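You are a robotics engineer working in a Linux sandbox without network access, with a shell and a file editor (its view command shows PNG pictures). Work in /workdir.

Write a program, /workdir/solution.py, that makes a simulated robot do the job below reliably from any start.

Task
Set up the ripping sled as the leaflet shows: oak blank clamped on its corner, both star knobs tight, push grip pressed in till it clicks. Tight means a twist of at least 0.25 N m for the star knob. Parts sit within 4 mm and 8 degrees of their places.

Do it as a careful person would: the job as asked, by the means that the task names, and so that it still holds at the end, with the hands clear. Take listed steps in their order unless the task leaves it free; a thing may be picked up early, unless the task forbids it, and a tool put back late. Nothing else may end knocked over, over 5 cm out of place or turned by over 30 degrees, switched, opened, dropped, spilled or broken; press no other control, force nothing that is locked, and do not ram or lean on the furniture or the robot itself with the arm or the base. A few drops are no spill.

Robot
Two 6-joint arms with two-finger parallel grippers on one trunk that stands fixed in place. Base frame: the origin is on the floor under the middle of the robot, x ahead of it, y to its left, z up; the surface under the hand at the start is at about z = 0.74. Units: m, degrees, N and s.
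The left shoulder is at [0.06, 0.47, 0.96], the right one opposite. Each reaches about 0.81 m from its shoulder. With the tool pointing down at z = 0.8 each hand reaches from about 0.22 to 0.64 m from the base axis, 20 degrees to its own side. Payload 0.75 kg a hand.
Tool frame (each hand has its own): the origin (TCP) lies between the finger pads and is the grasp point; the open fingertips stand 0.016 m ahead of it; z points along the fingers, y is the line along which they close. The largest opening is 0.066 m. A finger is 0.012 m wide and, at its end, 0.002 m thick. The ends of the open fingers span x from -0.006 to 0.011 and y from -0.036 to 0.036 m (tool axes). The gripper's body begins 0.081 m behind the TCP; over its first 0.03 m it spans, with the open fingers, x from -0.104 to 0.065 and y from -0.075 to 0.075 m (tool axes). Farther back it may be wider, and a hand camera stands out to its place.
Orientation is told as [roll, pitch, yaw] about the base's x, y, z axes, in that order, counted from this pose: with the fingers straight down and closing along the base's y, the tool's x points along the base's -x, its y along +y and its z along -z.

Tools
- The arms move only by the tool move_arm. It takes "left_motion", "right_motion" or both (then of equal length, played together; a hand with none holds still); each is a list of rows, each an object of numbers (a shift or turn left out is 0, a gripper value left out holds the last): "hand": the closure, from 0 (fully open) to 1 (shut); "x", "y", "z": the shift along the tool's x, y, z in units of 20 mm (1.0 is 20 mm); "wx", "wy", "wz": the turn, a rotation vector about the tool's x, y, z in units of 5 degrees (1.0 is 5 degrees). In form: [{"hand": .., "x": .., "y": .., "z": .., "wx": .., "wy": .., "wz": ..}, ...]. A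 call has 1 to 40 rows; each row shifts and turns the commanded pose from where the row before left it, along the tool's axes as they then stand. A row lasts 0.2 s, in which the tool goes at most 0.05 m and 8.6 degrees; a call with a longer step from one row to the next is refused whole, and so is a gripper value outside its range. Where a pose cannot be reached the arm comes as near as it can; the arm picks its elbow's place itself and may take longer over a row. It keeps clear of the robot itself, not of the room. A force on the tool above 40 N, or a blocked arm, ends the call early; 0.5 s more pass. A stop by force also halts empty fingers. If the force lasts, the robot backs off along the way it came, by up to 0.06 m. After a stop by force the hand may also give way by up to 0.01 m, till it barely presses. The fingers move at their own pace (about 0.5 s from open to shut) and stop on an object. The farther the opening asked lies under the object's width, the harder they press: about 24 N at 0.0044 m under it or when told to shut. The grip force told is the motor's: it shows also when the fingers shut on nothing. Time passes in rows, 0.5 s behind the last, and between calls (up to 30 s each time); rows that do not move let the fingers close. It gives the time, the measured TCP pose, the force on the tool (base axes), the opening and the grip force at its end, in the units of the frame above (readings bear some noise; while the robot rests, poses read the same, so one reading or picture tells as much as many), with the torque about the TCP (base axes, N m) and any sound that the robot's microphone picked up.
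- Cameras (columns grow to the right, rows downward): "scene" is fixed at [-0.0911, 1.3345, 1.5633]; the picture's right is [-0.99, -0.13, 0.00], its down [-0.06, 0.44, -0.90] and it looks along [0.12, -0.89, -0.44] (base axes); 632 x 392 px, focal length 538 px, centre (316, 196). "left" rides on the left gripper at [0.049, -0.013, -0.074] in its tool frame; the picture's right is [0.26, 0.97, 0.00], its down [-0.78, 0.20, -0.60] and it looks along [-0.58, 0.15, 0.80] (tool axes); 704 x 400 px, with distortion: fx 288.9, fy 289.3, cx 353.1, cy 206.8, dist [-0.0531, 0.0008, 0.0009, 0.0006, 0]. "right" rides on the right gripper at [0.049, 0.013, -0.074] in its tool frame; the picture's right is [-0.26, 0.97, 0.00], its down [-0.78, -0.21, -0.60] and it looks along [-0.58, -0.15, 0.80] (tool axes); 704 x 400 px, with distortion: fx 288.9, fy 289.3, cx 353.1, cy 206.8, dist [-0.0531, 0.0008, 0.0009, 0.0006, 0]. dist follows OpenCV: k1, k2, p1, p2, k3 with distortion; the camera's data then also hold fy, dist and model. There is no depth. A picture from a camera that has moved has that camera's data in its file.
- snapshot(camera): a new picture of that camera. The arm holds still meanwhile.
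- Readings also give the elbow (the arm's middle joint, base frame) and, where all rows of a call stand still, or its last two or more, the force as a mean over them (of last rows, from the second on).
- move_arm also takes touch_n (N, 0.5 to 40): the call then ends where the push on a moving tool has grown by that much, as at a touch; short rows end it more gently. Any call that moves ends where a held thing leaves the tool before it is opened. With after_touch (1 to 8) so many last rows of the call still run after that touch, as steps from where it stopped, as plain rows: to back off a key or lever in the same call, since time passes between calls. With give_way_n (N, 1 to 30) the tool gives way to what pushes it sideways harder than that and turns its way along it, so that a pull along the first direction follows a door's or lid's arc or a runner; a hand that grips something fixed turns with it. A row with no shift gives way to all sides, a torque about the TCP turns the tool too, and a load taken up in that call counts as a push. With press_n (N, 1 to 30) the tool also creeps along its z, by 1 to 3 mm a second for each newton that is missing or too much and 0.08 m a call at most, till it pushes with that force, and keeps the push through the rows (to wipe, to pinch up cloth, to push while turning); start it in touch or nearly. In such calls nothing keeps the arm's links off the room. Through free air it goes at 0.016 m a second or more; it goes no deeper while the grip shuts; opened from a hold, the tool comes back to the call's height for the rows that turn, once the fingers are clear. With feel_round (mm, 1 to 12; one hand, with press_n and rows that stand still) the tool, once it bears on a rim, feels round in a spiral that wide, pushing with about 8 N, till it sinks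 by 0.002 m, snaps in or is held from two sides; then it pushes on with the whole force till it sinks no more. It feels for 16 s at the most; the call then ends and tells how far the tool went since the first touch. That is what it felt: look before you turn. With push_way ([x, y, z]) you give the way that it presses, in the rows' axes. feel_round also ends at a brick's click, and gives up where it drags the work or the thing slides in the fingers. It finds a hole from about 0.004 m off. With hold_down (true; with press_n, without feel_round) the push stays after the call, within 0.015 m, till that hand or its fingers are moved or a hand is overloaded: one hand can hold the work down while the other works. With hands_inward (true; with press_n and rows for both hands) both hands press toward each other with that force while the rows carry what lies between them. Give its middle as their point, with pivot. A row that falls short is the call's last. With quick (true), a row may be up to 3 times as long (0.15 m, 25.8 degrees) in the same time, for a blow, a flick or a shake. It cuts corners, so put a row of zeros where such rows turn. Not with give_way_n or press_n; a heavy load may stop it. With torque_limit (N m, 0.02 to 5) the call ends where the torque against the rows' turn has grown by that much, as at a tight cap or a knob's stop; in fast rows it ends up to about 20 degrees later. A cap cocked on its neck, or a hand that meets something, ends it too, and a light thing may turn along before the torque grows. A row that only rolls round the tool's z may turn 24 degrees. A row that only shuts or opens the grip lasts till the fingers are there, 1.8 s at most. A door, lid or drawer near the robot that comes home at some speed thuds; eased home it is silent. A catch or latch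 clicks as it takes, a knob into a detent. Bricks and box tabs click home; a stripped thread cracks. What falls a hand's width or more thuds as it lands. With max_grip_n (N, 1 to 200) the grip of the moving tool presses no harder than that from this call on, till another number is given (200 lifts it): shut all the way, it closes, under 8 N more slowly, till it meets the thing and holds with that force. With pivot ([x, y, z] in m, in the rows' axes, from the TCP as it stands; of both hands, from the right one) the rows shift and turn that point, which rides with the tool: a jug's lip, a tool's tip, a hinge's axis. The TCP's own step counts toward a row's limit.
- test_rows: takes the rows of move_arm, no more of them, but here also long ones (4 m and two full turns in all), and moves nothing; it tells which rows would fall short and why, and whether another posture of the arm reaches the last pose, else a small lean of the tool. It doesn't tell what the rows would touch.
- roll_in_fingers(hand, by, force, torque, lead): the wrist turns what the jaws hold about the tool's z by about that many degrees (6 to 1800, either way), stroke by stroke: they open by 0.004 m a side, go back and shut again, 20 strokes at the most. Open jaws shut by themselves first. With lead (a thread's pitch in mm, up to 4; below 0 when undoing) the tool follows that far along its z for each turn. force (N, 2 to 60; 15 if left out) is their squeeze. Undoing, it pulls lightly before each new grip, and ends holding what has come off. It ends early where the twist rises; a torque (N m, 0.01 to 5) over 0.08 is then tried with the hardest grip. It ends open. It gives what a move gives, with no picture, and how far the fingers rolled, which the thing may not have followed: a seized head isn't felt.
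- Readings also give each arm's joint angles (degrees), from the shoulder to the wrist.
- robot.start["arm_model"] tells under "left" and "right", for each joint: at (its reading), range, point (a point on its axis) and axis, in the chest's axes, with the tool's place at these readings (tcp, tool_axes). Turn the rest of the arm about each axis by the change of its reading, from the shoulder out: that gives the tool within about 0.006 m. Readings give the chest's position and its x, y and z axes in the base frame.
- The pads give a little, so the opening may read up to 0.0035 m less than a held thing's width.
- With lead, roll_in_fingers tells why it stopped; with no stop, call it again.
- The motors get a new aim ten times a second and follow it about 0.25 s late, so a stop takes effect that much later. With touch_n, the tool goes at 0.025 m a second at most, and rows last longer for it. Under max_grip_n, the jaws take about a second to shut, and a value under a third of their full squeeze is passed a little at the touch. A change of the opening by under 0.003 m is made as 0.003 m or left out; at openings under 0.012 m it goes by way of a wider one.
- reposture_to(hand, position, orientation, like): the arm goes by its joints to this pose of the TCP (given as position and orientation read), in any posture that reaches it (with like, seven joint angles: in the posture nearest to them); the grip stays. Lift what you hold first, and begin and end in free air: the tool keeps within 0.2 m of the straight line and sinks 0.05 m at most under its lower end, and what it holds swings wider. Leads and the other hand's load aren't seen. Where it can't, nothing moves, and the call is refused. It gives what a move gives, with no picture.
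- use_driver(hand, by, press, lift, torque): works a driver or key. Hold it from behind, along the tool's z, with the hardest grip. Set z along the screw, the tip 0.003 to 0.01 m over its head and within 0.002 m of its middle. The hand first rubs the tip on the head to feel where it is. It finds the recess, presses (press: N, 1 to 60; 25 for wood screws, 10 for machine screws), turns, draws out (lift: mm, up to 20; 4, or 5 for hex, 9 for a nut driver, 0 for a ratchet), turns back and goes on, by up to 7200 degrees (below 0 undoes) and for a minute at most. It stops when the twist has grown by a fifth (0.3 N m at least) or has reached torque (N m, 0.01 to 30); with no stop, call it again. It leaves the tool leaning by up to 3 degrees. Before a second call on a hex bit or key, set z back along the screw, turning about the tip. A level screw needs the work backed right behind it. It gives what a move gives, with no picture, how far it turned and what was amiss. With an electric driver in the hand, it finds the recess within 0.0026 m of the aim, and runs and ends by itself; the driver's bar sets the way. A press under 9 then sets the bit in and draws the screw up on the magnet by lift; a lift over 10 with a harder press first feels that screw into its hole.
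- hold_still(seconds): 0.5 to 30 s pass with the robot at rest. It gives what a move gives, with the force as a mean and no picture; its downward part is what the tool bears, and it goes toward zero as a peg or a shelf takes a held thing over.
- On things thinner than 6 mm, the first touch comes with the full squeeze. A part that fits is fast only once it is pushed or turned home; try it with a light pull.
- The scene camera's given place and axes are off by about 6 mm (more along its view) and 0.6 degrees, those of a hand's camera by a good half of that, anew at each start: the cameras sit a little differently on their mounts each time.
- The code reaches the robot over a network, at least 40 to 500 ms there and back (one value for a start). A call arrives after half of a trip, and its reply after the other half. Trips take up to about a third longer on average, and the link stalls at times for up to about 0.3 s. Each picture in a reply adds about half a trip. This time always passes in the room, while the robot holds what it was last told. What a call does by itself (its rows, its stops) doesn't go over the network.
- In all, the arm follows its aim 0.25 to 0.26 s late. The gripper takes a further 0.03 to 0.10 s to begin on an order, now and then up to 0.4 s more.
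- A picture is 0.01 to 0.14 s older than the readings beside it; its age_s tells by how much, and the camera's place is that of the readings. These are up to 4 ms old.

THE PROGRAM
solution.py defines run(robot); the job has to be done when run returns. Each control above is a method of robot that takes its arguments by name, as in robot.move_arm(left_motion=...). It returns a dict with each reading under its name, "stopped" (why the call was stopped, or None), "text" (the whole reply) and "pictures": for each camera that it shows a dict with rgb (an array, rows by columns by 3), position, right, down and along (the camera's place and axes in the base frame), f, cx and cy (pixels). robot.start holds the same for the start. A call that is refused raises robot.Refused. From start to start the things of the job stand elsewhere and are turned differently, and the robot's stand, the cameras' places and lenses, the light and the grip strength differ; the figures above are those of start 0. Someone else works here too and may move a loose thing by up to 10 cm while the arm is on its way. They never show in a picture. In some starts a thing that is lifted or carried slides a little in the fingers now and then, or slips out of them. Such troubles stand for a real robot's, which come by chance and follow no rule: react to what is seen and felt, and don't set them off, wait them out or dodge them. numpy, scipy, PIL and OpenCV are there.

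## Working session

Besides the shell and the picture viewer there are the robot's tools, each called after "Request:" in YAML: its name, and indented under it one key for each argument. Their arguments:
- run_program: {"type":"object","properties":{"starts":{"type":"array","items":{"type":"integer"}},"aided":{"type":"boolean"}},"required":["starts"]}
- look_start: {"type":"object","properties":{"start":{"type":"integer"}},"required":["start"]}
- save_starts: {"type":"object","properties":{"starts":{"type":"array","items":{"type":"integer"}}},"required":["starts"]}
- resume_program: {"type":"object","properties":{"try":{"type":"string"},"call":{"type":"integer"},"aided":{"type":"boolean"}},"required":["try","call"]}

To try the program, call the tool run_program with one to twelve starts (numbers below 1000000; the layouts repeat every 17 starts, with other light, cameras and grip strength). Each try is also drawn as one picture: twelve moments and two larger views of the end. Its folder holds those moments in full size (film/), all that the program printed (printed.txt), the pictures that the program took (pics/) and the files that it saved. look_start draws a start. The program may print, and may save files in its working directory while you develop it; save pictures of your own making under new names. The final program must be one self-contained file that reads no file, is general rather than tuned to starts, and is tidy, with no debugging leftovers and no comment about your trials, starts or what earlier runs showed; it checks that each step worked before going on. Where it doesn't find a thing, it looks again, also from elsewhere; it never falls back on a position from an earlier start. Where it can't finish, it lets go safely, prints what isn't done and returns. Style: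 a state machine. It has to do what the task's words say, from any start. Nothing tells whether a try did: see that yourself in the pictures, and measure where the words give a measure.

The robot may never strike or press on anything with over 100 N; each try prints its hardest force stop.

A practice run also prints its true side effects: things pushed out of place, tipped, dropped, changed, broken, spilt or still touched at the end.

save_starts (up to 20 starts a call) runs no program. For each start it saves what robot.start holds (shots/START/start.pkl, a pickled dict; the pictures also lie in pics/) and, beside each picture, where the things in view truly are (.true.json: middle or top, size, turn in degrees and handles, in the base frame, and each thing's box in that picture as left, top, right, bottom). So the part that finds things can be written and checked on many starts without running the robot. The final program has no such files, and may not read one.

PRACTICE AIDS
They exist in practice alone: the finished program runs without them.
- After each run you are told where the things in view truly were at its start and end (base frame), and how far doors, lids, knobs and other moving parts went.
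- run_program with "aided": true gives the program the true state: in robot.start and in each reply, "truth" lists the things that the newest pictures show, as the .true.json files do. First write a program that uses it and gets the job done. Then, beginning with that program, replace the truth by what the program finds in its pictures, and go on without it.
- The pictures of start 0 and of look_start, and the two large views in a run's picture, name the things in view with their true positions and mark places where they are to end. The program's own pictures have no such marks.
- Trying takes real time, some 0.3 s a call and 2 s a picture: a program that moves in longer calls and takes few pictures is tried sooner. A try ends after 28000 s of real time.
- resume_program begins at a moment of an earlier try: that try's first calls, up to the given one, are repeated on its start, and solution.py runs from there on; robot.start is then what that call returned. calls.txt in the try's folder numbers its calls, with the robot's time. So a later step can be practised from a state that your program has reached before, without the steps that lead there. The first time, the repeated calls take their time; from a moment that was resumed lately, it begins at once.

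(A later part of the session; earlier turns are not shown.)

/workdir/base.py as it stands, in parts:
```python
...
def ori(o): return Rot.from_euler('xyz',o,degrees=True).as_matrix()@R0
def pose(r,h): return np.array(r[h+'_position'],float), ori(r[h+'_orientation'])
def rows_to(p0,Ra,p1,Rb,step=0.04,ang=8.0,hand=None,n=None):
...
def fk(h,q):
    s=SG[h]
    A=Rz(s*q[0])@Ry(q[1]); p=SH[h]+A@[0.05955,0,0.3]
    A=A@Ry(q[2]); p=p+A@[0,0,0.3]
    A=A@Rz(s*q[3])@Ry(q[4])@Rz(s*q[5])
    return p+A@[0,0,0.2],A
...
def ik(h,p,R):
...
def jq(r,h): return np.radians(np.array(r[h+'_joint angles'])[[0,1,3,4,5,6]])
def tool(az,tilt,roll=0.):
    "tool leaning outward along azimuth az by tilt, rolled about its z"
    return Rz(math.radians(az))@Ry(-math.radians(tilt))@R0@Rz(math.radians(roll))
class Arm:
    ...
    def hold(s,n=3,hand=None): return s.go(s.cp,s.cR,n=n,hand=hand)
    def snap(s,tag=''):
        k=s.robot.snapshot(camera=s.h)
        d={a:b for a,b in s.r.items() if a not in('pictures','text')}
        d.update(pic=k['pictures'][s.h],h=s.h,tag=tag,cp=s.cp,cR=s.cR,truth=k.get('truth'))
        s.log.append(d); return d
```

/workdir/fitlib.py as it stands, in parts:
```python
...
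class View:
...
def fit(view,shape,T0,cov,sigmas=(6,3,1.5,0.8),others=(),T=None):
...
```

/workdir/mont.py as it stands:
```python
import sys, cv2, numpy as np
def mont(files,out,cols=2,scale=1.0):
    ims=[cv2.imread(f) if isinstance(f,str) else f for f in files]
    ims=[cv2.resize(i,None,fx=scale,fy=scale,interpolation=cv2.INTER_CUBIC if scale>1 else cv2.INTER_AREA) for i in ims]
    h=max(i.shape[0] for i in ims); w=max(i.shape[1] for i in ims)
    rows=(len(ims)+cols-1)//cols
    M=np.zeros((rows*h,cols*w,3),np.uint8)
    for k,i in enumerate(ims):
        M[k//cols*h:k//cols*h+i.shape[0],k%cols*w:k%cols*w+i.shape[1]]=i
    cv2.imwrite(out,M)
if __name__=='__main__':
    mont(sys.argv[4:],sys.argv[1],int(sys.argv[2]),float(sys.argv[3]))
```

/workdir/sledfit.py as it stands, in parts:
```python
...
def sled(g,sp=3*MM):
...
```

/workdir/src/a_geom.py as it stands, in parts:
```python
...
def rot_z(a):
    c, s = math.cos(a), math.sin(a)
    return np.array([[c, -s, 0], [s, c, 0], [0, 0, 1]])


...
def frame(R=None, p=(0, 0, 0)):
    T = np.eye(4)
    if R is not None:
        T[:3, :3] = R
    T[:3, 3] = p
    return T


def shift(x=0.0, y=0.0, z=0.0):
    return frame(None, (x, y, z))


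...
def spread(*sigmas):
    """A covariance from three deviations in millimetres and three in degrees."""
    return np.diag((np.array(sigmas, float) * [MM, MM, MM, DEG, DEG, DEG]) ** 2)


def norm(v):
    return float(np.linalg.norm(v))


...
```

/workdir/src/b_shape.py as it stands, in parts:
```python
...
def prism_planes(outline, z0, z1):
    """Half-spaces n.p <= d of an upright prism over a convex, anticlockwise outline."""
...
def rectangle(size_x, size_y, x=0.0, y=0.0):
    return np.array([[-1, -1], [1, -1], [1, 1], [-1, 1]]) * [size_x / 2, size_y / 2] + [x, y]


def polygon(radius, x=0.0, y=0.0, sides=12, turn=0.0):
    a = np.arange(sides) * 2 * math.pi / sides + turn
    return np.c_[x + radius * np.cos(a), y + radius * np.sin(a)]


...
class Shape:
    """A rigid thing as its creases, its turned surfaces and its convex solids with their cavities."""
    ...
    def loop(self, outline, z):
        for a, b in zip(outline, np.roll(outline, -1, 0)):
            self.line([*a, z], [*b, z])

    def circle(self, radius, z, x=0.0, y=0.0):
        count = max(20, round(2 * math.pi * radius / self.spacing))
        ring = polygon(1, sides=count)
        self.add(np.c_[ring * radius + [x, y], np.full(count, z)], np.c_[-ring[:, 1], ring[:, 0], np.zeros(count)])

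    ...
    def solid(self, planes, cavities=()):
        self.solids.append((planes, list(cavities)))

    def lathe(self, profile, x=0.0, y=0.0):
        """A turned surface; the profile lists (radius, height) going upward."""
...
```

View /workdir/v/a.png

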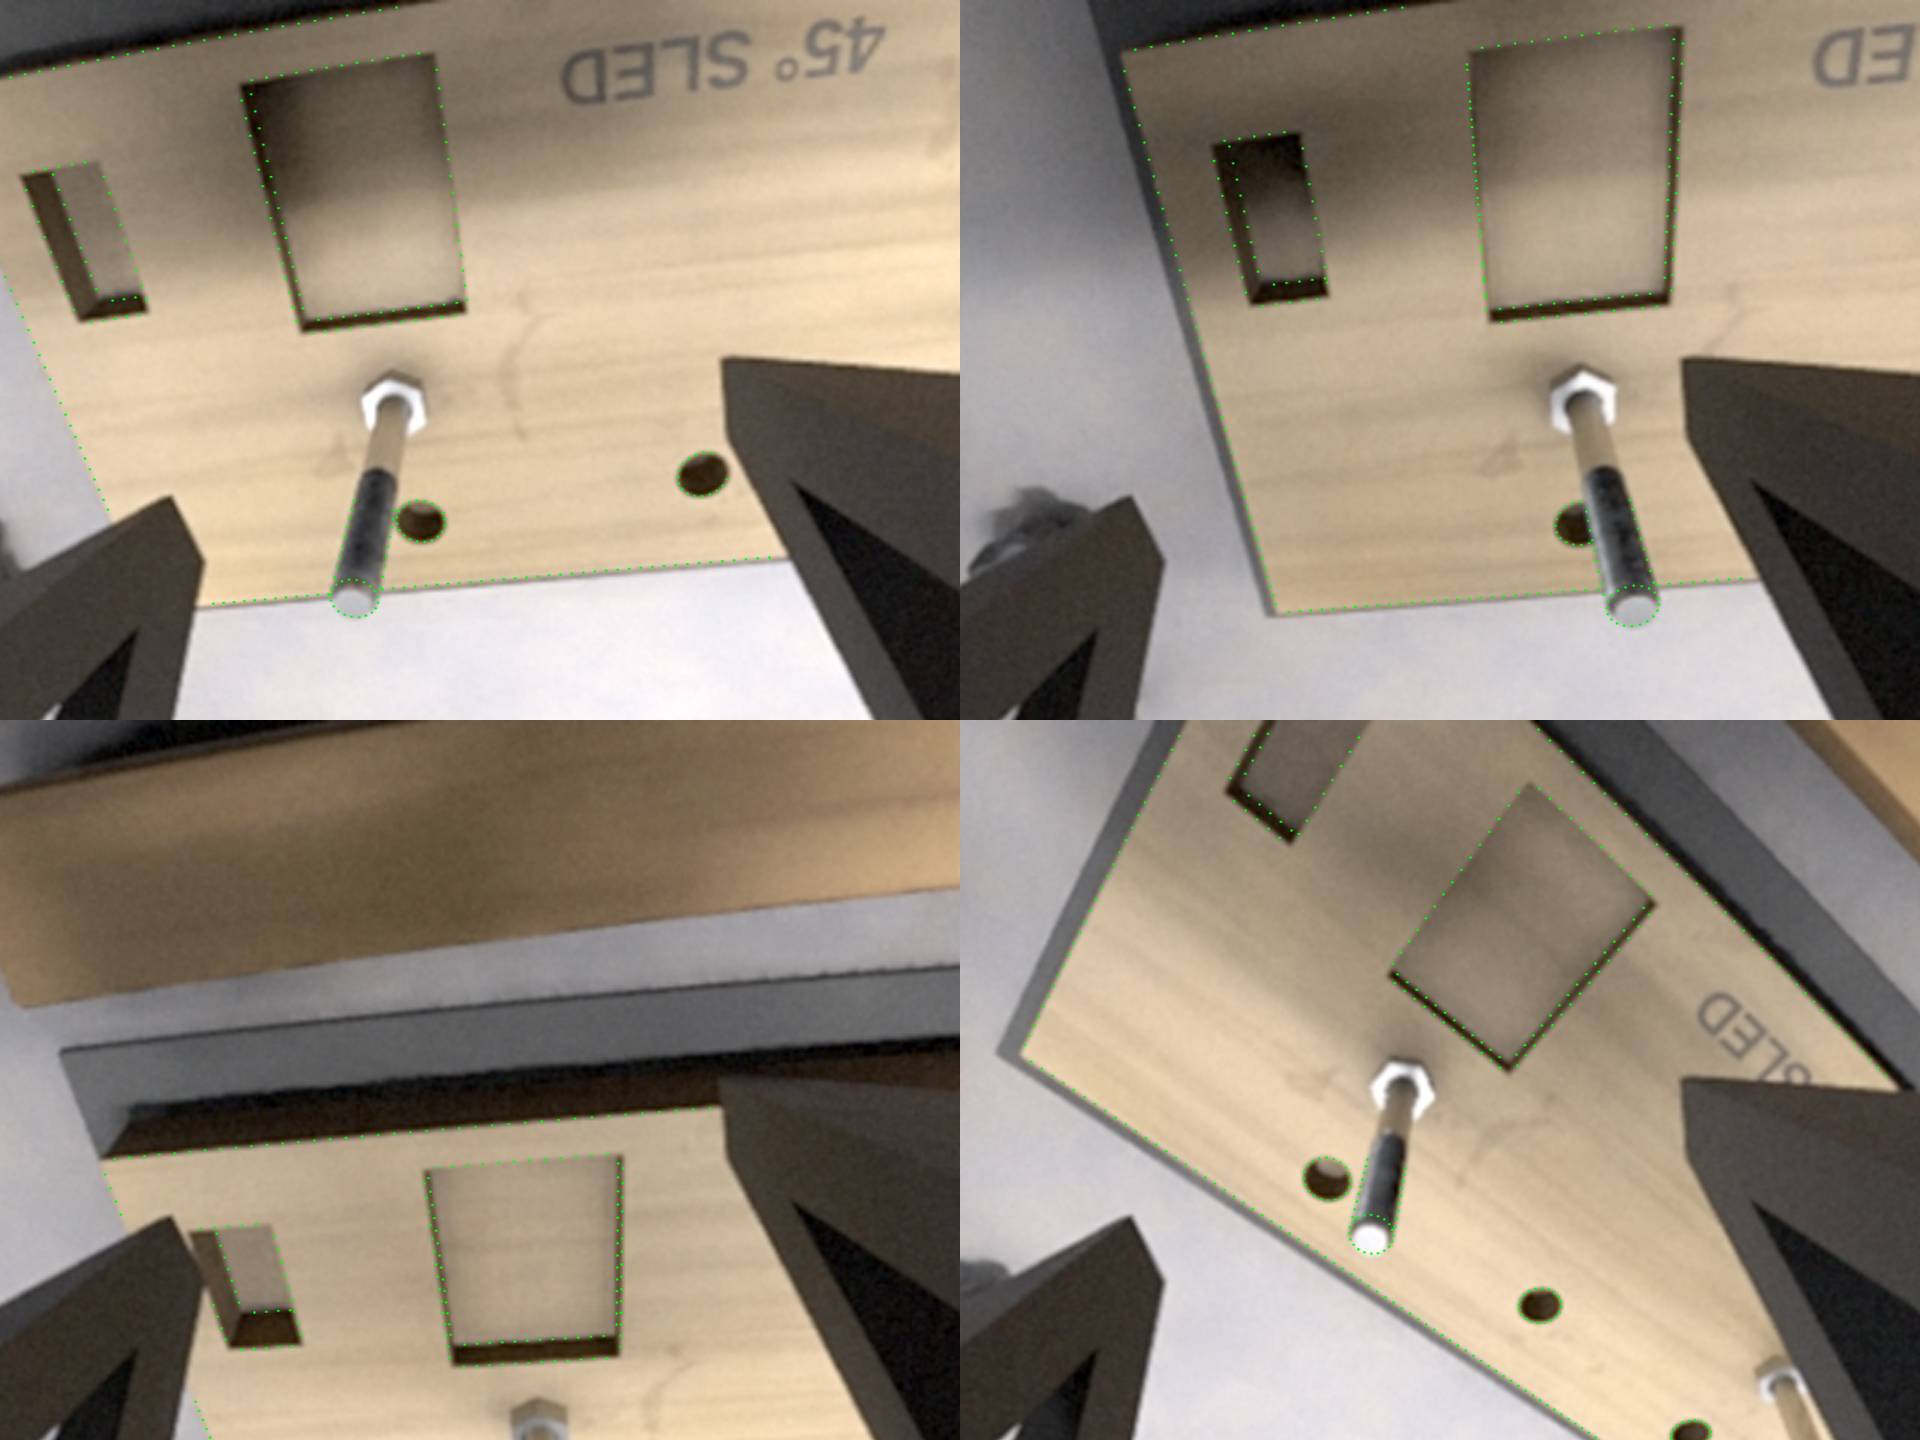

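```bash
cd /workdir
cat >> base.py <<'E'
def qrows(h,cp,cR,qs,hand=None):
    rows=[]
    for q in qs:
        p,R=fk(h,q); rows+=rows_to(cp,cR,p,R,n=1,hand=hand); cp,cR=p,R
    return rows,cp,cR
def goq(s,q,n=None,tail=0,hand=None,**kw):
    q0=ik(s.h,s.cp,s.cR) if getattr(s,'cq',None) is None else s.cq
    if n is None:
        n=1
        while True:
            P=[fk(s.h,q0+(q-q0)*k/n) for k in range(n+1)]
            if all(np.linalg.norm(a[0]-b[0])<0.04 and Rot.from_matrix(a[1].T@b[1]).magnitude()<0.14 for a,b in zip(P,P[1:])): break
            n+=1
    qs=[q0+(q-q0)*k/n for k in range(1,n+1)]+[q]*tail
    for k in range(0,len(qs),40):
        rows,s.cp,s.cR=qrows(s.h,s.cp,s.cR,qs[k:k+40],hand)
        s.r=s.robot.move_arm(**{s.h+'_motion':rows},**kw)
    s.cq=q.copy(); return s.r
Arm.goq=goq
E
cat base.py > solution.py; cat >> solution.py <<'E'
np.set_printoptions(precision=2,suppress=True,linewidth=200)
def run(robot):
    log=[]
    L=Arm(robot,'left',log);A=Arm(robot,'right',log)
    t=robot.test_rows(right_motion=[{'x':1.}]); print(t)
    t=robot.test_rows(right_motion=[{'x':-20.}]); print(t)
    for B,p in((L,[0.3,0.4,1.05]),(A,[0.40,-0.12,0.95])):
        B.r=robot.reposture_to(hand=B.h,position=p,orientation=[0,0,0]); print(B.r['text'])
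        B.cp,B.cR=np.array(p),ori([0,0,0])
    q0=ik('right',np.array([0.41,-0.10,0.89]),tool(20,0,0))
    A.goq(q0,tail=2)
    for j in range(6):
        for v in (2.5,2.0,1.5,1.0,0.5,0,-1,-2.5,-2,-1.5,-1,-0.5,0):
            q=q0.copy();q[j]+=math.radians(v);A.goq(q,tail=1);d=A.snap(('j',j,v)); d['cq']=q
    A.goq(ik('right',np.array([0.3,-0.4,1.05]),tool(0,0)))
    for B,sg in((A,-1),(L,1)):
        B.goq(ik(B.h,np.array([0.52,-0.025+sg*0.28,0.9]),tool(-sg*50,-12,0)))
        for hand in (0,0.2,0.4,0.6,0.8,0.9,1.0,0):
            B.hold(3,hand);d=B.snap(('f',hand));print(hand,d[B.h+'_width'],d[B.h+'_grip_force'])
    pickle.dump(log,open('log.pkl','wb'))
E
```

```text
(no output)
```

Request:
run_program:
  starts: [0]

```text
start 0: the program ran to its end; ended at 151 s after 196 calls; force stops 0; side effects: none; picture: runs/006_start0/film.png
truly, at the start (base frame, m): vee block middle [0.354, 0.306, 0.755], turned 127.0 degrees; end stop middle [0.27, 0.108, 0.766], turned -84.0 degrees; heel post middle [0.305, -0.371, 0.777], turned 108.0 degrees; clamp bar middle [0.601, 0.106, 0.748], turned 57.0 degrees; washer middle [0.272, -0.31, 0.753], turned -90.0 degrees; vee block middle [0.407, 0.209, 0.755], turned 29.0 degrees; end stop middle [0.309, 0.393, 0.766], turned -140.0 degrees; heel post middle [0.547, -0.241, 0.777], turned -81.0 degrees; clamp bar middle [0.589, 0.21, 0.748], turned -169.0 degrees; washer middle [0.328, -0.31, 0.753], turned -90.0 degrees; short oak blank middle [0.328, -0.055, 0.755], turned -88.0 degrees; star knob middle [0.494, -0.236, 0.751], turned -93.0 degrees; star knob middle [0.608, -0.154, 0.751], turned 36.0 degrees; push grip middle [0.364, -0.303, 0.755], turned 150.0 degrees; ripping sled middle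 [0.442, -0.025, 0.79], turned -90.0 degrees; rubber ring middle [0.488, 0.382, 0.744], turned -90.0 degrees
truly, at the end (base frame, m): vee block middle [0.354, 0.306, 0.755], turned 127.0 degrees; end stop middle [0.27, 0.108, 0.766], turned -84.0 degrees; heel post middle [0.305, -0.371, 0.777], turned 108.0 degrees; clamp bar middle [0.601, 0.106, 0.748], turned 57.0 degrees; vee block middle [0.407, 0.209, 0.755], turned 29.0 degrees; end stop middle [0.309, 0.393, 0.766], turned -140.0 degrees; heel post middle [0.547, -0.241, 0.777], turned -81.0 degrees; clamp bar middle [0.589, 0.21, 0.748], turned -169.0 degrees; short oak blank middle [0.328, -0.055, 0.755], turned -88.0 degrees; star knob middle [0.494, -0.236, 0.751], turned -93.0 degrees; star knob middle [0.608, -0.154, 0.751], turned 36.0 degrees; push grip middle [0.364, -0.303, 0.755], turned 150.0 degrees; rubber ring middle [0.488, 0.382, 0.744], turned -90.0 degrees; rubber ring middle [0.552, 0.382, 0.744], turned -90.0 degrees; walnut socket knob middle [0.615, 0.382, 0.757], turned -79.0 degrees; rubber ring middle [0.488, 0.45, 0.744], turned -90.0 degrees
{'stopped': None, 'text': 'every row is in reach', 'every row is in reach': '', 'pictures': {}}
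{'stopped': None, 'text': 'right hand would fall short: row 1 (row 1: the arm is stretched; short by 0.263 m and 0.0 degrees; no clear posture reaches the last pose from here)', 'right hand would fall short': 'row 1 (row 1: the arm is stretched; short by 0.263 m and 0.0 degrees; no clear posture reaches the last pose from here)', 'pictures': {}}
clock: 1.9
left_position: [0.3012, 0.3985, 1.0459]
left_orientation: [0.3, 1.1, 0.0]
left_wrist_force: [1.8, -0.2, 1.7]
left_ft_torque: [-0.02, 0.05, 0.03]
left_width: 0.0661
left_grip_force: 0.0
left_joint angles: [16.4, -19.5, 0.0, 112.7, 0.1, 87.9, 16.3]
left_elbow: [0.0179, 0.4819, 1.263]
right_position: [0.3274, -0.1307, 1.0491]
right_orientation: [-0.9, 0.8, 0.4]
right_wrist_force: [0.2, -0.4, 0.4]
right_ft_torque: [-0.07, 0.04, -0.03]
right_width: 0.0661
right_grip_force: 0.1
right_joint angles: [51.7, 15.3, 0.0, 71.8, 0.1, 94.1, 51.3]
right_elbow: [0.1451, -0.363, 1.234]
chest position: [-0.0, 0.0001, 0.9601]
chest axes: [[1.0, 0.0001, 0.0], [-0.0001, 1.0, 0.0], [0.0, 0.0, 1.0]]
clock: 3.0
left_position: [0.3009, 0.3986, 1.0456]
left_orientation: [0.3, 1.1, -0.1]
left_wrist_force: [2.3, -0.8, 1.3]
left_ft_torque: [0.0, 0.05, 0.02]
left_width: 0.0661
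left_grip_force: 0.1
left_joint angles: [16.4, -19.5, 0.0, 112.9, 0.1, 87.9, 16.3]
left_elbow: [0.0179, 0.4819, 1.263]
right_position: [0.3987, -0.1214, 0.9458]
right_orientation: [-0.5, 0.6, -0.1]
right_wrist_force: [-0.7, -0.4, 0.8]
right_ft_torque: [-0.02, 0.04, -0.01]
right_width: 0.0661
right_grip_force: 0.0
right_joint angles: [45.8, 27.9, 0.0, 72.0, 0.1, 80.9, 45.8]
right_elbow: [0.1949, -0.332, 1.1969]
chest position: [-0.0, 0.0001, 0.9601]
chest axes: [[1.0, 0.0, 0.0], [0.0, 1.0, 0.0], [0.0, 0.0, 1.0]]
0 0.0661 0.1
0.2 0.0531 0.1
0.4 0.04 0.1
0.6 0.0261 0.0
0.8 0.013 0.1
0.9 0.0061 0.0
1.0 0.0 19.0
0 0.0661 0.1
0 0.0661 0.1
0.2 0.0531 0.0
0.4 0.04 0.0
0.6 0.0261 0.1
0.8 0.013 0.0
0.9 0.0061 0.0
1.0 0.0 18.3
0 0.0661 0.0
```

```bash
cd /workdir; D=$(ls -d runs/* | tail -1); echo $D; head -c 2500 $D/printed.txt
```

```text
runs/006_start0
{'stopped': None, 'text': 'every row is in reach', 'every row is in reach': '', 'pictures': {}}
{'stopped': None, 'text': 'right hand would fall short: row 1 (row 1: the arm is stretched; short by 0.263 m and 0.0 degrees; no clear posture reaches the last pose from here)', 'right hand would fall short': 'row 1 (row 1: the arm is stretched; short by 0.263 m and 0.0 degrees; no clear posture reaches the last pose from here)', 'pictures': {}}
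clock: 1.9
left_position: [0.3012, 0.3985, 1.0459]
left_orientation: [0.3, 1.1, 0.0]
left_wrist_force: [1.8, -0.2, 1.7]
left_ft_torque: [-0.02, 0.05, 0.03]
left_width: 0.0661
left_grip_force: 0.0
left_joint angles: [16.4, -19.5, 0.0, 112.7, 0.1, 87.9, 16.3]
left_elbow: [0.0179, 0.4819, 1.263]
right_position: [0.3274, -0.1307, 1.0491]
right_orientation: [-0.9, 0.8, 0.4]
right_wrist_force: [0.2, -0.4, 0.4]
right_ft_torque: [-0.07, 0.04, -0.03]
right_width: 0.0661
right_grip_force: 0.1
right_joint angles: [51.7, 15.3, 0.0, 71.8, 0.1, 94.1, 51.3]
right_elbow: [0.1451, -0.363, 1.234]
chest position: [-0.0, 0.0001, 0.9601]
chest axes: [[1.0, 0.0001, 0.0], [-0.0001, 1.0, 0.0], [0.0, 0.0, 1.0]]
clock: 3.0
left_position: [0.3009, 0.3986, 1.0456]
left_orientation: [0.3, 1.1, -0.1]
left_wrist_force: [2.3, -0.8, 1.3]
left_ft_torque: [0.0, 0.05, 0.02]
left_width: 0.0661
left_grip_force: 0.1
left_joint angles: [16.4, -19.5, 0.0, 112.9, 0.1, 87.9, 16.3]
left_elbow: [0.0179, 0.4819, 1.263]
right_position: [0.3987, -0.1214, 0.9458]
right_orientation: [-0.5, 0.6, -0.1]
right_wrist_force: [-0.7, -0.4, 0.8]
right_ft_torque: [-0.02, 0.04, -0.01]
right_width: 0.0661
right_grip_force: 0.0
right_joint angles: [45.8, 27.9, 0.0, 72.0, 0.1, 80.9, 45.8]
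right_elbow: [0.1949, -0.332, 1.1969]
chest position: [-0.0, 0.0001, 0.9601]
chest axes: [[1.0, 0.0, 0.0], [0.0, 1.0, 0.0], [0.0, 0.0, 1.0]]
0 0.0661 0.1
0.2 0.0531 0.1
0.4 0.04 0.1
0.6 0.0261 0.0
0.8 0.013 0.1
0.9 0.0061 0.0
1.0 0.0 19.0
0 0.0661 0.1
0 0.0661 0.1
0.2 0.0531 0.0
0.4 0.04 0.0
0.6 0.0261 0.1
0.8 0.013 0.0
0.9 0.0061 0.0
1.0 0.0 18.3
0 0.0661 0.0
```

```bash
cd /workdir; cat > sledm.py <<'E'
from fitlib import *
G1=dict(L=300,W=129,H=18,px=-32,py=70,pl=49.3,pw=37.3,pd=8,sx=-32,sy=129,sl=31.2,sw=17.2,sd=14,hx=44,hy=70,hr=6.25,gx=38,gr=6.05,tx=10,ty=70,tr=3.95,th=76,tc=3.1,nr=7.5,nh=6.5)
def sled(g=G1,sp=3*MM):
    g={k:v*MM for k,v in g.items()}
    s=Shape(sp); cav=[]
    o=rectangle(g['W'],g['L']); s.loop(o,0)
    for sg in(-1,1):
        for (x,y,l,w,d) in((g['px'],g['py'],g['pl'],g['pw'],g['pd']),(g['sx'],g['sy'],g['sl'],g['sw'],g['sd'])):
            r=rectangle(l,w,x,sg*y); s.loop(r,0); s.loop(r,-d); cav.append(prism_planes(r,-d,0.01))
        s.circle(g['hr'],0,g['hx'],sg*g['hy'])
        s.lathe([(g['tr'],0.040),(g['tr'],0.074)],g['tx'],sg*g['ty'])
        s.circle(g['tc'],g['th'],g['tx'],sg*g['ty'])
        s.solid(prism_planes(polygon(g['tr'],g['tx'],sg*g['ty']),0,g['th']-0.001))
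    s.circle(g['gr'],0,g['gx'],0)
    s.solid(prism_planes(o,-g['H'],0),cav)
    return s
def lock(v,d,S,W):
    best=None; cov=spread(15,15,10,4,4,6)
    for yaw in (-7,0,7):
      for dx,dy in((0,0),(-.012,0),(.012,0),(0,-.012),(0,.012)):
        tcp=np.array(d[d['h']+'_position'])
        T0=inv(v.given)@shift(*tcp)@frame(rot_z(yaw*DEG),(dx,dy,0))@shift(*-tcp)@W
        r=fit(v,S,T0,cov,(12,8,5,3,2,1.2,0.8))
        if best is None or r[2]>best[2]: best=r
    return best
E
python3 - <<'E'
from sledm import *
import base
log=pickle.load(open('runs/006_start0/log.pkl','rb'))
_,masks=pickle.load(open('v/poses005.pkl','rb'))
S=sled();W=shift(0.442,-0.025,0.761)
T=None;rows=[]
for d in log:
    if d['tag'][0]!='j': continue
    v=View(d['pic']);v.free=masks['right']
    if T is None: T=lock(v,d,S,W)[0]
    else: T=inv(v.given)@gv@T
    T,H,sc,m=fit(v,S,T,spread(5,5,5,2,2,2),(5,3,1.5,.8,.8)); gv=v.given
    p,R=base.pose(d,'right')
    rows.append((d,T,inv(frame(R,p))@v.given,sc))
# true joint angles through nominal mount
M=rows[0][2]
q0=None
for d,T,_,sc in rows:
    tool=W@inv(T)@inv(M); qt=base.ik('right',tool[:3,3],tool[:3,:3]); qr=base.jq(d,'right')
    p,R=base.pose(d,'right'); qp=base.ik('right',p,R)
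    j=d['tag'][1]
    if q0 is None: q0=qt-qr; print(q0/DEG, 'sd',np.sqrt(np.diag(np.linalg.inv(H)))/[MM,MM,MM,DEG,DEG,DEG])
    print(j,'%5.1f'%d['tag'][2],'read-cmd',(qr-d['cq'])/DEG,'true-read',(qt-qr-q0)/DEG,round(sc,2))
E
```

```text
[ 1.65  0.02 -0.12 -3.95 -0.67 -5.41] sd [0.09 0.08 0.22 0.1  0.16 0.06]
0   2.5 read-cmd [-0.09  0.65  0.73  0.    0.02  0.21] true-read [0. 0. 0. 0. 0. 0.] 0.83
0   2.0 read-cmd [ 0.21  0.65  0.73  0.   -0.08  0.01] true-read [-0.12  0.1  -0.19  0.19  0.2  -0.11] 0.84
0   1.5 read-cmd [ 0.11  0.65  0.73  0.1  -0.08 -0.09] true-read [-0.21  0.31 -0.57  0.25  0.52 -0.2 ] 0.84
0   1.0 read-cmd [ 0.11  0.65  0.73  0.1  -0.08 -0.09] true-read [ 0.05  0.04 -0.09 -0.03  0.05  0.11] 0.86
0   0.5 read-cmd [ 0.21  0.75  0.63  0.1  -0.08 -0.09] true-read [ 0.08 -0.17  0.21 -0.08 -0.15  0.2 ] 0.89
0   0.0 read-cmd [ 0.31  0.75  0.63  0.    0.12 -0.09] true-read [ 0.11 -0.1   0.08 -0.1  -0.07  0.2 ] 0.9
0  -1.0 read-cmd [ 0.11  0.75  0.63  0.1   0.02 -0.09] true-read [ 0.03 -0.   -0.08  0.01  0.05  0.1 ] 0.91
0  -2.5 read-cmd [ 0.11  0.85  0.53  0.    0.22 -0.09] true-read [ 0.01  0.03 -0.17  0.11  0.24  0.01] 0.9
0  -2.0 read-cmd [-0.29  0.85  0.63  0.   -0.38 -0.09] true-read [-0.01 -0.01 -0.12  0.1   0.12  0.01] 0.9
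0  -1.5 read-cmd [-0.19  0.85  0.63  0.   -0.28 -0.09] true-read [-0.05  0.01 -0.12  0.04  0.19  0.01] 0.91
0  -1.0 read-cmd [-0.29  0.85  0.73  0.1  -0.28 -0.09] true-read [-0.02 -0.05 -0.1  -0.02  0.05  0.08] 0.9
0  -0.5 read-cmd [-0.29  0.85  0.73  0.1   0.02 -0.09] true-read [ 0.08 -0.11  0.   -0.05  0.01  0.13] 0.9
0   0.0 read-cmd [-0.29  0.85  0.53  0.1   0.02 -0.09] true-read [ 0.08 -0.09  0.   -0.06 -0.04  0.17] 0.91
1   2.5 read-cmd [-0.29  0.65  0.53  0.1   0.12 -0.09] true-read [-0.01  0.06 -0.23  0.1   0.2  -0.05] 0.84
1   2.0 read-cmd [-0.19  1.15  0.53  0.1   0.02 -0.09] true-read [-0.12  0.08 -0.29  0.1   0.2  -0.07] 0.85
1   1.5 read-cmd [-0.19  1.65  0.43  0.1   0.22  0.01] true-read [ 0.    0.06 -0.19  0.06 -0.08 -0.05] 0.86
1   1.0 read-cmd [-0.09  2.15  0.43  0.1   0.12  0.01] true-read [-0.09  0.04 -0.21  0.06  0.18 -0.06] 0.85
1   0.5 read-cmd [-0.09  2.15  0.43  0.1  -0.18  0.01] true-read [-0.2   0.22 -0.53  0.26  0.54 -0.26] 0.85
1   0.0 read-cmd [-0.09  2.15  0.43  0.1  -0.08  0.01] true-read [ 0.   -0.04 -0.05 -0.09  0.1   0.1 ] 0.87
1  -1.0 read-cmd [-0.09  2.45  0.43  0.1   0.32  0.01] true-read [ 0.05 -0.07  0.   -0.14 -0.04  0.15] 0.9
1  -2.5 read-cmd [-0.09  2.25  0.43  0.    0.12  0.01] true-read [ 0.01 -0.07 -0.14 -0.06  0.06  0.07] 0.9
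1  -2.0 read-cmd [-0.09  1.65  0.43  0.1  -0.08  0.01] true-read [ 0.02 -0.03 -0.05 -0.02  0.06  0.07] 0.9
1  -1.5 read-cmd [-0.09  1.15  0.53  0.1  -0.38  0.01] true-read [ 0.01 -0.04 -0.03 -0.03  0.05  0.05] 0.9
1  -1.0 read-cmd [-0.09  0.65  0.53  0.1   0.02  0.01] true-read [ 0.03 -0.04  0.   -0.08  0.03  0.09] 0.91
1  -0.5 read-cmd [-0.09  0.35  0.53  0.1  -0.18  0.01] true-read [ 0.03  0.01 -0.01 -0.07  0.11  0.09] 0.9
1   0.0 read-cmd [-0.09  0.15  0.63 -0.1  -0.28  0.01] true-read [ 0.07 -0.01  0.06 -0.08 -0.04  0.2 ] 0.9
2   2.5 read-cmd [-0.09  0.25  0.63  0.   -0.18  0.01] true-read [-0.17  0.26 -0.52  0.34  0.49 -0.23] 0.85
2   2.0 read-cmd [-0.09  0.55  0.83  0.1   0.12  0.11] true-read [-0.13  0.24 -0.46  0.25  0.4  -0.26] 0.85
2   1.5 read-cmd [-0.09  0.55  1.03  0.    0.02  0.11] true-read [-0.09  0.22 -0.46  0.27  0.45 -0.2 ] 0.85
2   1.0 read-cmd [-0.09  0.75  0.63  0.    0.32  0.11] true-read [ 0.05  0.05 -0.12  0.02  0.1   0.04] 0.87
2   0.5 read-cmd [-0.09  0.85  0.93  0.    0.22  0.11] true-read [ 0.1  -0.08 -0.07 -0.07 -0.    0.12] 0.89
2   0.0 read-cmd [-0.09  0.85  1.03  0.1   0.12  0.11] true-read [ 0.12 -0.1   0.01 -0.08 -0.06  0.15] 0.9
2  -1.0 read-cmd [-0.09  0.85  1.03  0.1   0.12  0.11] true-read [ 0.1  -0.1   0.02 -0.05 -0.07  0.11] 0.91
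2  -2.5 read-cmd [-0.09  0.85  1.13  0.    0.02  0.11] true-read [ 0.03  0.01 -0.15  0.06  0.17 -0.03] 0.89
2  -2.0 read-cmd [-0.09  0.85  0.63  0.1  -0.18  0.11] true-read [ 0.02 -0.01 -0.11  0.03  0.1  -0.03] 0.89
2  -1.5 read-cmd [-0.09  0.85  0.33  0.1   0.02  0.11] true-read [ 0.04  0.01 -0.11  0.01  0.11  0.  ] 0.9
2  -1.0 read-cmd [-0.09  0.85  0.23  0.1  -0.08  0.11] true-read [ 0.05 -0.02 -0.03 -0.01  0.02  0.02] 0.9
2  -0.5 read-cmd [-0.09  0.85  0.63  0.1  -0.38  0.11] true-read [ 0.08 -0.1   0.11 -0.07 -0.06  0.1 ] 0.9
2   0.0 read-cmd [-0.09  0.85  0.23  0.1  -0.28  0.11] true-read [ 0.1  -0.06  0.09 -0.1   0.03  0.13] 0.9
3   2.5 read-cmd [-0.09  0.85  0.33  0.   -0.18  0.11] true-read [ 0.1  -0.13  0.17 -0.14 -0.14  0.14] 0.89
3   2.0 read-cmd [-0.09  0.85  0.33  0.3  -0.18  0.01] true-read [ 0.11 -0.14  0.23 -0.09 -0.16  0.21] 0.9
3   1.5 read-cmd [-0.09  0.95  0.23  0.3   0.52  0.01] true-read [ 0.1  -0.04  0.08 -0.1  -0.09  0.14] 0.9
3   1.0 read-cmd [-0.09  1.05  0.23  0.4   0.42  0.01] true-read [ 0.11 -0.11  0.05 -0.13 -0.07  0.15] 0.9
3   0.5 read-cmd [-0.09  1.05  0.23  0.3   0.42 -0.09] true-read [ 0.11 -0.1   0.04 -0.08 -0.1   0.22] 0.91
3   0.0 read-cmd [-0.09  1.05  0.23  0.1   0.12 -0.09] true-read [ 0.11 -0.08  0.02 -0.13  0.01  0.22] 0.91
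3  -1.0 read-cmd [-0.09  1.05  0.23  0.2   0.32  0.01] true-read [ 0.12 -0.06  0.01 -0.05 -0.    0.12] 0.91
3  -2.5 read-cmd [-0.09  1.05  0.23  0.2   0.12  0.01] true-read [ 0.08 -0.02 -0.05 -0.08  0.11  0.03] 0.91
3  -2.0 read-cmd [-0.09  1.05  0.23 -0.3   0.12  0.01] true-read [ 0.08 -0.02 -0.02  0.02  0.09  0.04] 0.91
3  -1.5 read-cmd [-0.09  1.05  0.23  0.    0.22 -0.09] true-read [ 0.09 -0.04  0.01 -0.02  0.05  0.13] 0.9
3  -1.0 read-cmd [-0.09  1.05  0.23 -0.4   0.22 -0.09] true-read [ 0.1  -0.03 -0.02 -0.07  0.08  0.13] 0.91
3  -0.5 read-cmd [-0.09  1.05  0.23  0.    0.32 -0.09] true-read [ 0.11 -0.02 -0.02 -0.08 -0.    0.15] 0.9
3   0.0 read-cmd [-0.09  1.05  0.23  0.   -0.08 -0.09] true-read [ 0.12 -0.07  0.07 -0.13 -0.02  0.17] 0.9
4   2.5 read-cmd [-0.09  1.05  0.23  0.1   0.02 -0.09] true-read [ 0.1  -0.   -0.04 -0.07  0.08  0.16] 0.9
4   2.0 read-cmd [-0.09  1.05  0.23  0.1   0.42 -0.09] true-read [ 0.1  -0.03  0.01 -0.1  -0.06  0.16] 0.89
4   1.5 read-cmd [-0.09  1.05  0.23  0.    0.52 -0.09] true-read [ 0.1   0.02 -0.1  -0.02  0.02  0.14] 0.89
4   1.0 read-cmd [-0.09  1.05  0.13  0.2   0.22 -0.09] true-read [ 0.11 -0.02  0.07 -0.12  0.    0.17] 0.9
4   0.5 read-cmd [-0.09  1.05  0.23  0.1   0.32 -0.09] true-read [ 0.11 -0.04  0.04 -0.05 -0.04  0.16] 0.9
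4   0.0 read-cmd [-0.09  1.15  0.23  0.1   0.22 -0.09] true-read [ 0.11 -0.11  0.   -0.1  -0.06  0.15] 0.91
4  -1.0 read-cmd [-0.09  1.15  0.23  0.1   0.22 -0.09] true-read [ 0.1  -0.14  0.07 -0.07 -0.09  0.13] 0.9
4  -2.5 read-cmd [-0.09  1.15  0.13  0.1   0.62 -0.09] true-read [ 0.08 -0.13  0.09 -0.05 -0.05  0.08] 0.9
4  -2.0 read-cmd [-0.09  1.15  0.13  0.    0.12 -0.09] true-read [ 0.09 -0.11  0.07 -0.06 -0.02  0.08] 0.91
4  -1.5 read-cmd [ 0.01  1.15  0.13  0.    0.22 -0.09] true-read [ 0.01 -0.15  0.16 -0.09 -0.1   0.12] 0.9
4  -1.0 read-cmd [ 0.01  1.15  0.33  0.    0.22 -0.09] true-read [ 0.03 -0.11  0.13 -0.12  0.03  0.18] 0.9
4  -0.5 read-cmd [ 0.01  1.15  0.33  0.   -0.18 -0.09] true-read [ 0.03 -0.11  0.12 -0.11 -0.09  0.18] 0.9
4   0.0 read-cmd [ 0.01  1.15  0.33  0.    0.02 -0.09] true-read [ 0.03 -0.08  0.1  -0.1  -0.1   0.16] 0.9
5   2.5 read-cmd [ 0.01  1.15  0.33  0.1   0.02 -0.49] true-read [ 0.03 -0.09  0.11 -0.1  -0.11  0.17] 0.89
5   2.0 read-cmd [0.01 1.15 0.33 0.2  0.02 0.01] true-read [ 0.03 -0.1   0.12 -0.15 -0.12  0.17] 0.9
5   1.5 read-cmd [-0.09  1.15  0.33  0.2   0.02  0.21] true-read [ 0.14 -0.08  0.1  -0.12 -0.05  0.2 ] 0.89
5   1.0 read-cmd [-0.09  1.15  0.33  0.2  -0.08  0.11] true-read [ 0.13 -0.08  0.09 -0.16 -0.07  0.21] 0.9
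5   0.5 read-cmd [0.01 1.15 0.33 0.1  0.42 0.11] true-read [ 0.03 -0.07  0.07 -0.15 -0.04  0.2 ] 0.9
5   0.0 read-cmd [0.01 1.15 0.33 0.   0.42 0.61] true-read [ 0.03 -0.06  0.02 -0.05  0.    0.19] 0.9
5  -1.0 read-cmd [0.01 1.15 0.33 0.   0.22 0.61] true-read [ 0.03 -0.03 -0.05 -0.09  0.02  0.2 ] 0.9
5  -2.5 read-cmd [0.01 1.15 0.23 0.   0.32 0.51] true-read [ 0.03 -0.02  0.03 -0.04  0.02  0.19] 0.91
5  -2.0 read-cmd [ 0.01  1.15  0.23  0.    0.02 -0.09] true-read [ 0.04 -0.05  0.1  -0.09 -0.06  0.16] 0.91
5  -1.5 read-cmd [ 0.01  1.15  0.23  0.1   0.02 -0.59] true-read [ 0.04 -0.03  0.06 -0.11 -0.01  0.16] 0.91
5  -1.0 read-cmd [ 0.01  1.15  0.23  0.1   0.12 -0.59] true-read [ 0.03 -0.05  0.11 -0.05 -0.11  0.18] 0.91
5  -0.5 read-cmd [ 0.01  1.15  0.23  0.2   0.12 -0.59] true-read [ 0.01 -0.03  0.06 -0.06 -0.05  0.16] 0.9
5   0.0 read-cmd [ 0.01  1.15  0.33  0.1  -0.08 -0.39] true-read [ 0.03 -0.03 -0.02 -0.09  0.15  0.17] 0.9
```

```bash
cd /workdir; cat base.py > solution.py; cat >> solution.py <<'E'
np.set_printoptions(precision=2,suppress=True,linewidth=200)
def run(robot):
    log=[]
    A=Arm(robot,'right',log);p=[0.40,-0.12,0.95]
    A.r=robot.reposture_to(hand='right',position=p,orientation=[0,0,0]);A.cp,A.cR=np.array(p),ori([0,0,0])
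    q0=ik('right',np.array([0.45,-0.10,0.87]),tool(20,15,0))
    A.goq(q0,tail=2)
    def show(t):
        r=A.r;p,R=pose(r,'right');print(t,np.degrees(jq(r,'right')-q0),(p-fk('right',q0)[0])*1000,r['right_wrist_force'],r['right_ft_torque'],r['clock'])
    show('start')
    for k in range(5):
        q=q0.copy();q[0]+=math.radians(0.01*(k+1));A.goq(q);show('tiny')
    for j in (0,1,2,4):
        st=0.25 if j==1 else 0.1
        for v in list(range(1,9))+list(range(7,-9,-1))+list(range(-7,1)):
            q=q0.copy();q[j]+=math.radians(v*st);A.goq(q);show('j%d %5.2f'%(j,v*st))
E
python3 - <<'E'
import pickle,numpy as np,cv2
from mont import mont
log=pickle.load(open('runs/006_start0/log.pkl','rb'))
f=[d for d in log if d['tag'][0]=='f']
mont([(255*(f[i]['pic']['rgb'][...,::-1]/255.)**0.6).astype(np.uint8) for i in (0,2,3,4,6,14)],'v/a.png',2,1.3)
E
```

```text
(no output)
```

Request:
run_program:
  starts: [0]

```text
start 0: the program ran to its end; ended at 123 s after 135 calls; force stops 0; side effects: none; picture: runs/007_start0/film.png
truly, at the start (base frame, m): vee block middle [0.354, 0.306, 0.755], turned 127.0 degrees; end stop middle [0.27, 0.108, 0.766], turned -84.0 degrees; heel post middle [0.305, -0.371, 0.777], turned 108.0 degrees; clamp bar middle [0.601, 0.106, 0.748], turned 57.0 degrees; washer middle [0.272, -0.31, 0.753], turned -90.0 degrees; vee block middle [0.407, 0.209, 0.755], turned 29.0 degrees; end stop middle [0.309, 0.393, 0.766], turned -140.0 degrees; heel post middle [0.547, -0.241, 0.777], turned -81.0 degrees; clamp bar middle [0.589, 0.21, 0.748], turned -169.0 degrees; washer middle [0.328, -0.31, 0.753], turned -90.0 degrees; short oak blank middle [0.328, -0.055, 0.755], turned -88.0 degrees; star knob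 middle [0.494, -0.236, 0.751], turned -93.0 degrees; star knob middle [0.608, -0.154, 0.751], turned 36.0 degrees; push grip middle [0.364, -0.303, 0.755], turned 150.0 degrees; ripping sled middle [0.442, -0.025, 0.79], turned -90.0 degrees; rubber ring middle [0.488, 0.382, 0.744], turned -90.0 degrees
truly, at the end (base frame, m): vee block middle [0.354, 0.306, 0.755], turned 127.0 degrees; end stop middle [0.27, 0.108, 0.766], turned -84.0 degrees; heel post middle [0.305, -0.371, 0.777], turned 108.0 degrees; clamp bar middle [0.601, 0.106, 0.748], turned 57.0 degrees; vee block middle [0.407, 0.209, 0.755], turned 29.0 degrees; end stop middle [0.309, 0.393, 0.766], turned -140.0 degrees; heel post middle [0.547, -0.241, 0.777], turned -81.0 degrees; clamp bar middle [0.589, 0.21, 0.748], turned -169.0 degrees; short oak blank middle [0.328, -0.055, 0.755], turned -88.0 degrees; star knob middle [0.494, -0.236, 0.751], turned -93.0 degrees; star knob middle [0.608, -0.154, 0.751], turned 36.0 degrees; push grip middle [0.364, -0.303, 0.755], turned 150.0 degrees; ripping sled middle [0.442, -0.025, 0.79], turned -90.0 degrees; leaflet middle [0.826, -0.087, 0.873], turned -89.0 degrees; rubber ring middle [0.488, 0.382, 0.744], turned -90.0 degrees
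 0.83  0.03  0.65 -0.06] [ -5.6  -5.1 -11.9] [1.0, 0.7, 0.3] [0.03, 0.02, 0.02] 103.5
j4  0.50 [0.1  0.8  0.73 0.03 0.65 0.04] [ -5.6  -5.1 -11.9] [-1.2, -1.2, 0.1] [0.06, 0.01, 0.01] 104.4
j4  0.40 [ 0.1   0.8   0.73  0.03  0.35 -0.06] [ -5.1  -4.3 -11.4] [0.5, 0.5, 0.0] [-0.03, 0.05, 0.01] 105.3
j4  0.30 [ 0.1   0.8   0.73 -0.07  0.25 -0.06] [ -5.   -4.2 -11.4] [0.0, -0.3, 0.2] [-0.04, 0.04, 0.02] 106.2
j4  0.20 [ 0.1   0.8   0.83 -0.07  0.25  0.04] [ -5.   -4.2 -11.5] [-0.8, -0.3, 0.5] [-0.01, 0.04, 0.0] 107.1
j4  0.10 [ 0.1   0.8   0.83 -0.07  0.25  0.04] [ -5.   -4.2 -11.5] [0.5, -1.0, 0.6] [0.01, 0.0, 0.0] 108.0
j4  0.00 [ 0.1   0.8   0.73 -0.07  0.15  0.04] [ -4.7  -4.1 -11.4] [0.6, -0.6, 0.5] [-0.02, 0.05, -0.01] 108.9
j4 -0.10 [ 0.1   0.8   0.73 -0.17 -0.05  0.04] [ -4.   -3.5 -11.3] [-0.1, -0.5, 0.8] [0.03, 0.04, 0.01] 109.8
j4 -0.20 [ 0.1   0.8   0.73 -0.17 -0.05  0.04] [ -4.   -3.5 -11.4] [0.0, -0.9, -0.7] [-0.04, 0.01, 0.04] 110.7
j4 -0.30 [ 0.1   0.8   0.73 -0.17 -0.05  0.04] [ -4.1  -3.5 -11.4] [-0.6, -0.8, 0.4] [0.01, 0.02, 0.01] 111.6
j4 -0.40 [ 0.1   0.8   0.73  0.03 -0.75  0.04] [ -2.7  -1.5 -11.2] [-0.3, 0.1, 0.3] [-0.04, 0.0, 0.01] 112.5
j4 -0.50 [ 0.1   0.8   0.83  0.03 -0.75  0.04] [ -2.8  -1.5 -11.3] [0.3, 0.8, 0.7] [-0.05, -0.02, 0.0] 113.4
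j4 -0.60 [ 0.1   0.8   0.83  0.03 -0.75  0.04] [ -2.8  -1.5 -11.4] [-0.3, 0.4, 0.2] [-0.02, 0.02, -0.02] 114.3
j4 -0.70 [ 0.1   0.8   0.83  0.03 -0.75  0.04] [ -2.9  -1.6 -11.4] [-0.4, -1.0, 0.2] [0.02, -0.04, -0.01] 115.2
j4 -0.80 [ 0.1   0.8   0.83  0.03 -0.75  0.04] [ -2.8  -1.6 -11.4] [-0.7, -1.0, -0.4] [0.02, -0.03, 0.04] 116.1
j4 -0.70 [ 0.1   0.8   0.83  0.03 -0.75  0.04] [ -2.8  -1.5 -11.5] [-0.3, -0.6, 0.1] [0.0, -0.02, 0.01] 117.0
j4 -0.60 [ 0.1   0.8   0.83  0.03 -0.75  0.04] [ -2.8  -1.5 -11.5] [0.5, -0.8, 0.1] [0.01, -0.01, 0.0] 117.9
j4 -0.50 [ 0.1   0.8   0.83  0.03 -0.75  0.04] [ -2.8  -1.5 -11.5] [-0.2, 0.8, 0.4] [-0.03, 0.01, 0.01] 118.8
j4 -0.40 [ 0.1   0.8   0.83  0.03 -0.75  0.04] [ -2.8  -1.6 -11.6] [-0.4, 1.2, 0.6] [-0.05, 0.01, -0.05] 119.7
j4 -0.30 [ 0.1   0.8   0.83  0.03 -0.45  0.04] [ -3.3  -2.5 -11.7] [-0.2, -0.3, 0.7] [0.06, 0.01, -0.01] 120.6
j4 -0.20 [ 0.1   0.8   0.83  0.03 -0.45  0.04] [ -3.4  -2.6 -11.8] [-0.4, -0.5, -0.3] [0.07, 0.02, 0.0] 121.5
j4 -0.10 [ 0.1   0.8   0.83  0.03 -0.45  0.04] [ -3.4  -2.6 -11.8] [0.0, -0.3, 0.3] [0.01, 0.04, -0.02] 122.4
j4  0.00 [ 0.1   0.8   0.83 -0.07 -0.45  0.04] [ -3.3  -2.6 -11.8] [2.0, 1.5, 0.5] [-0.02, 0.03, 0.0] 123.3
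```

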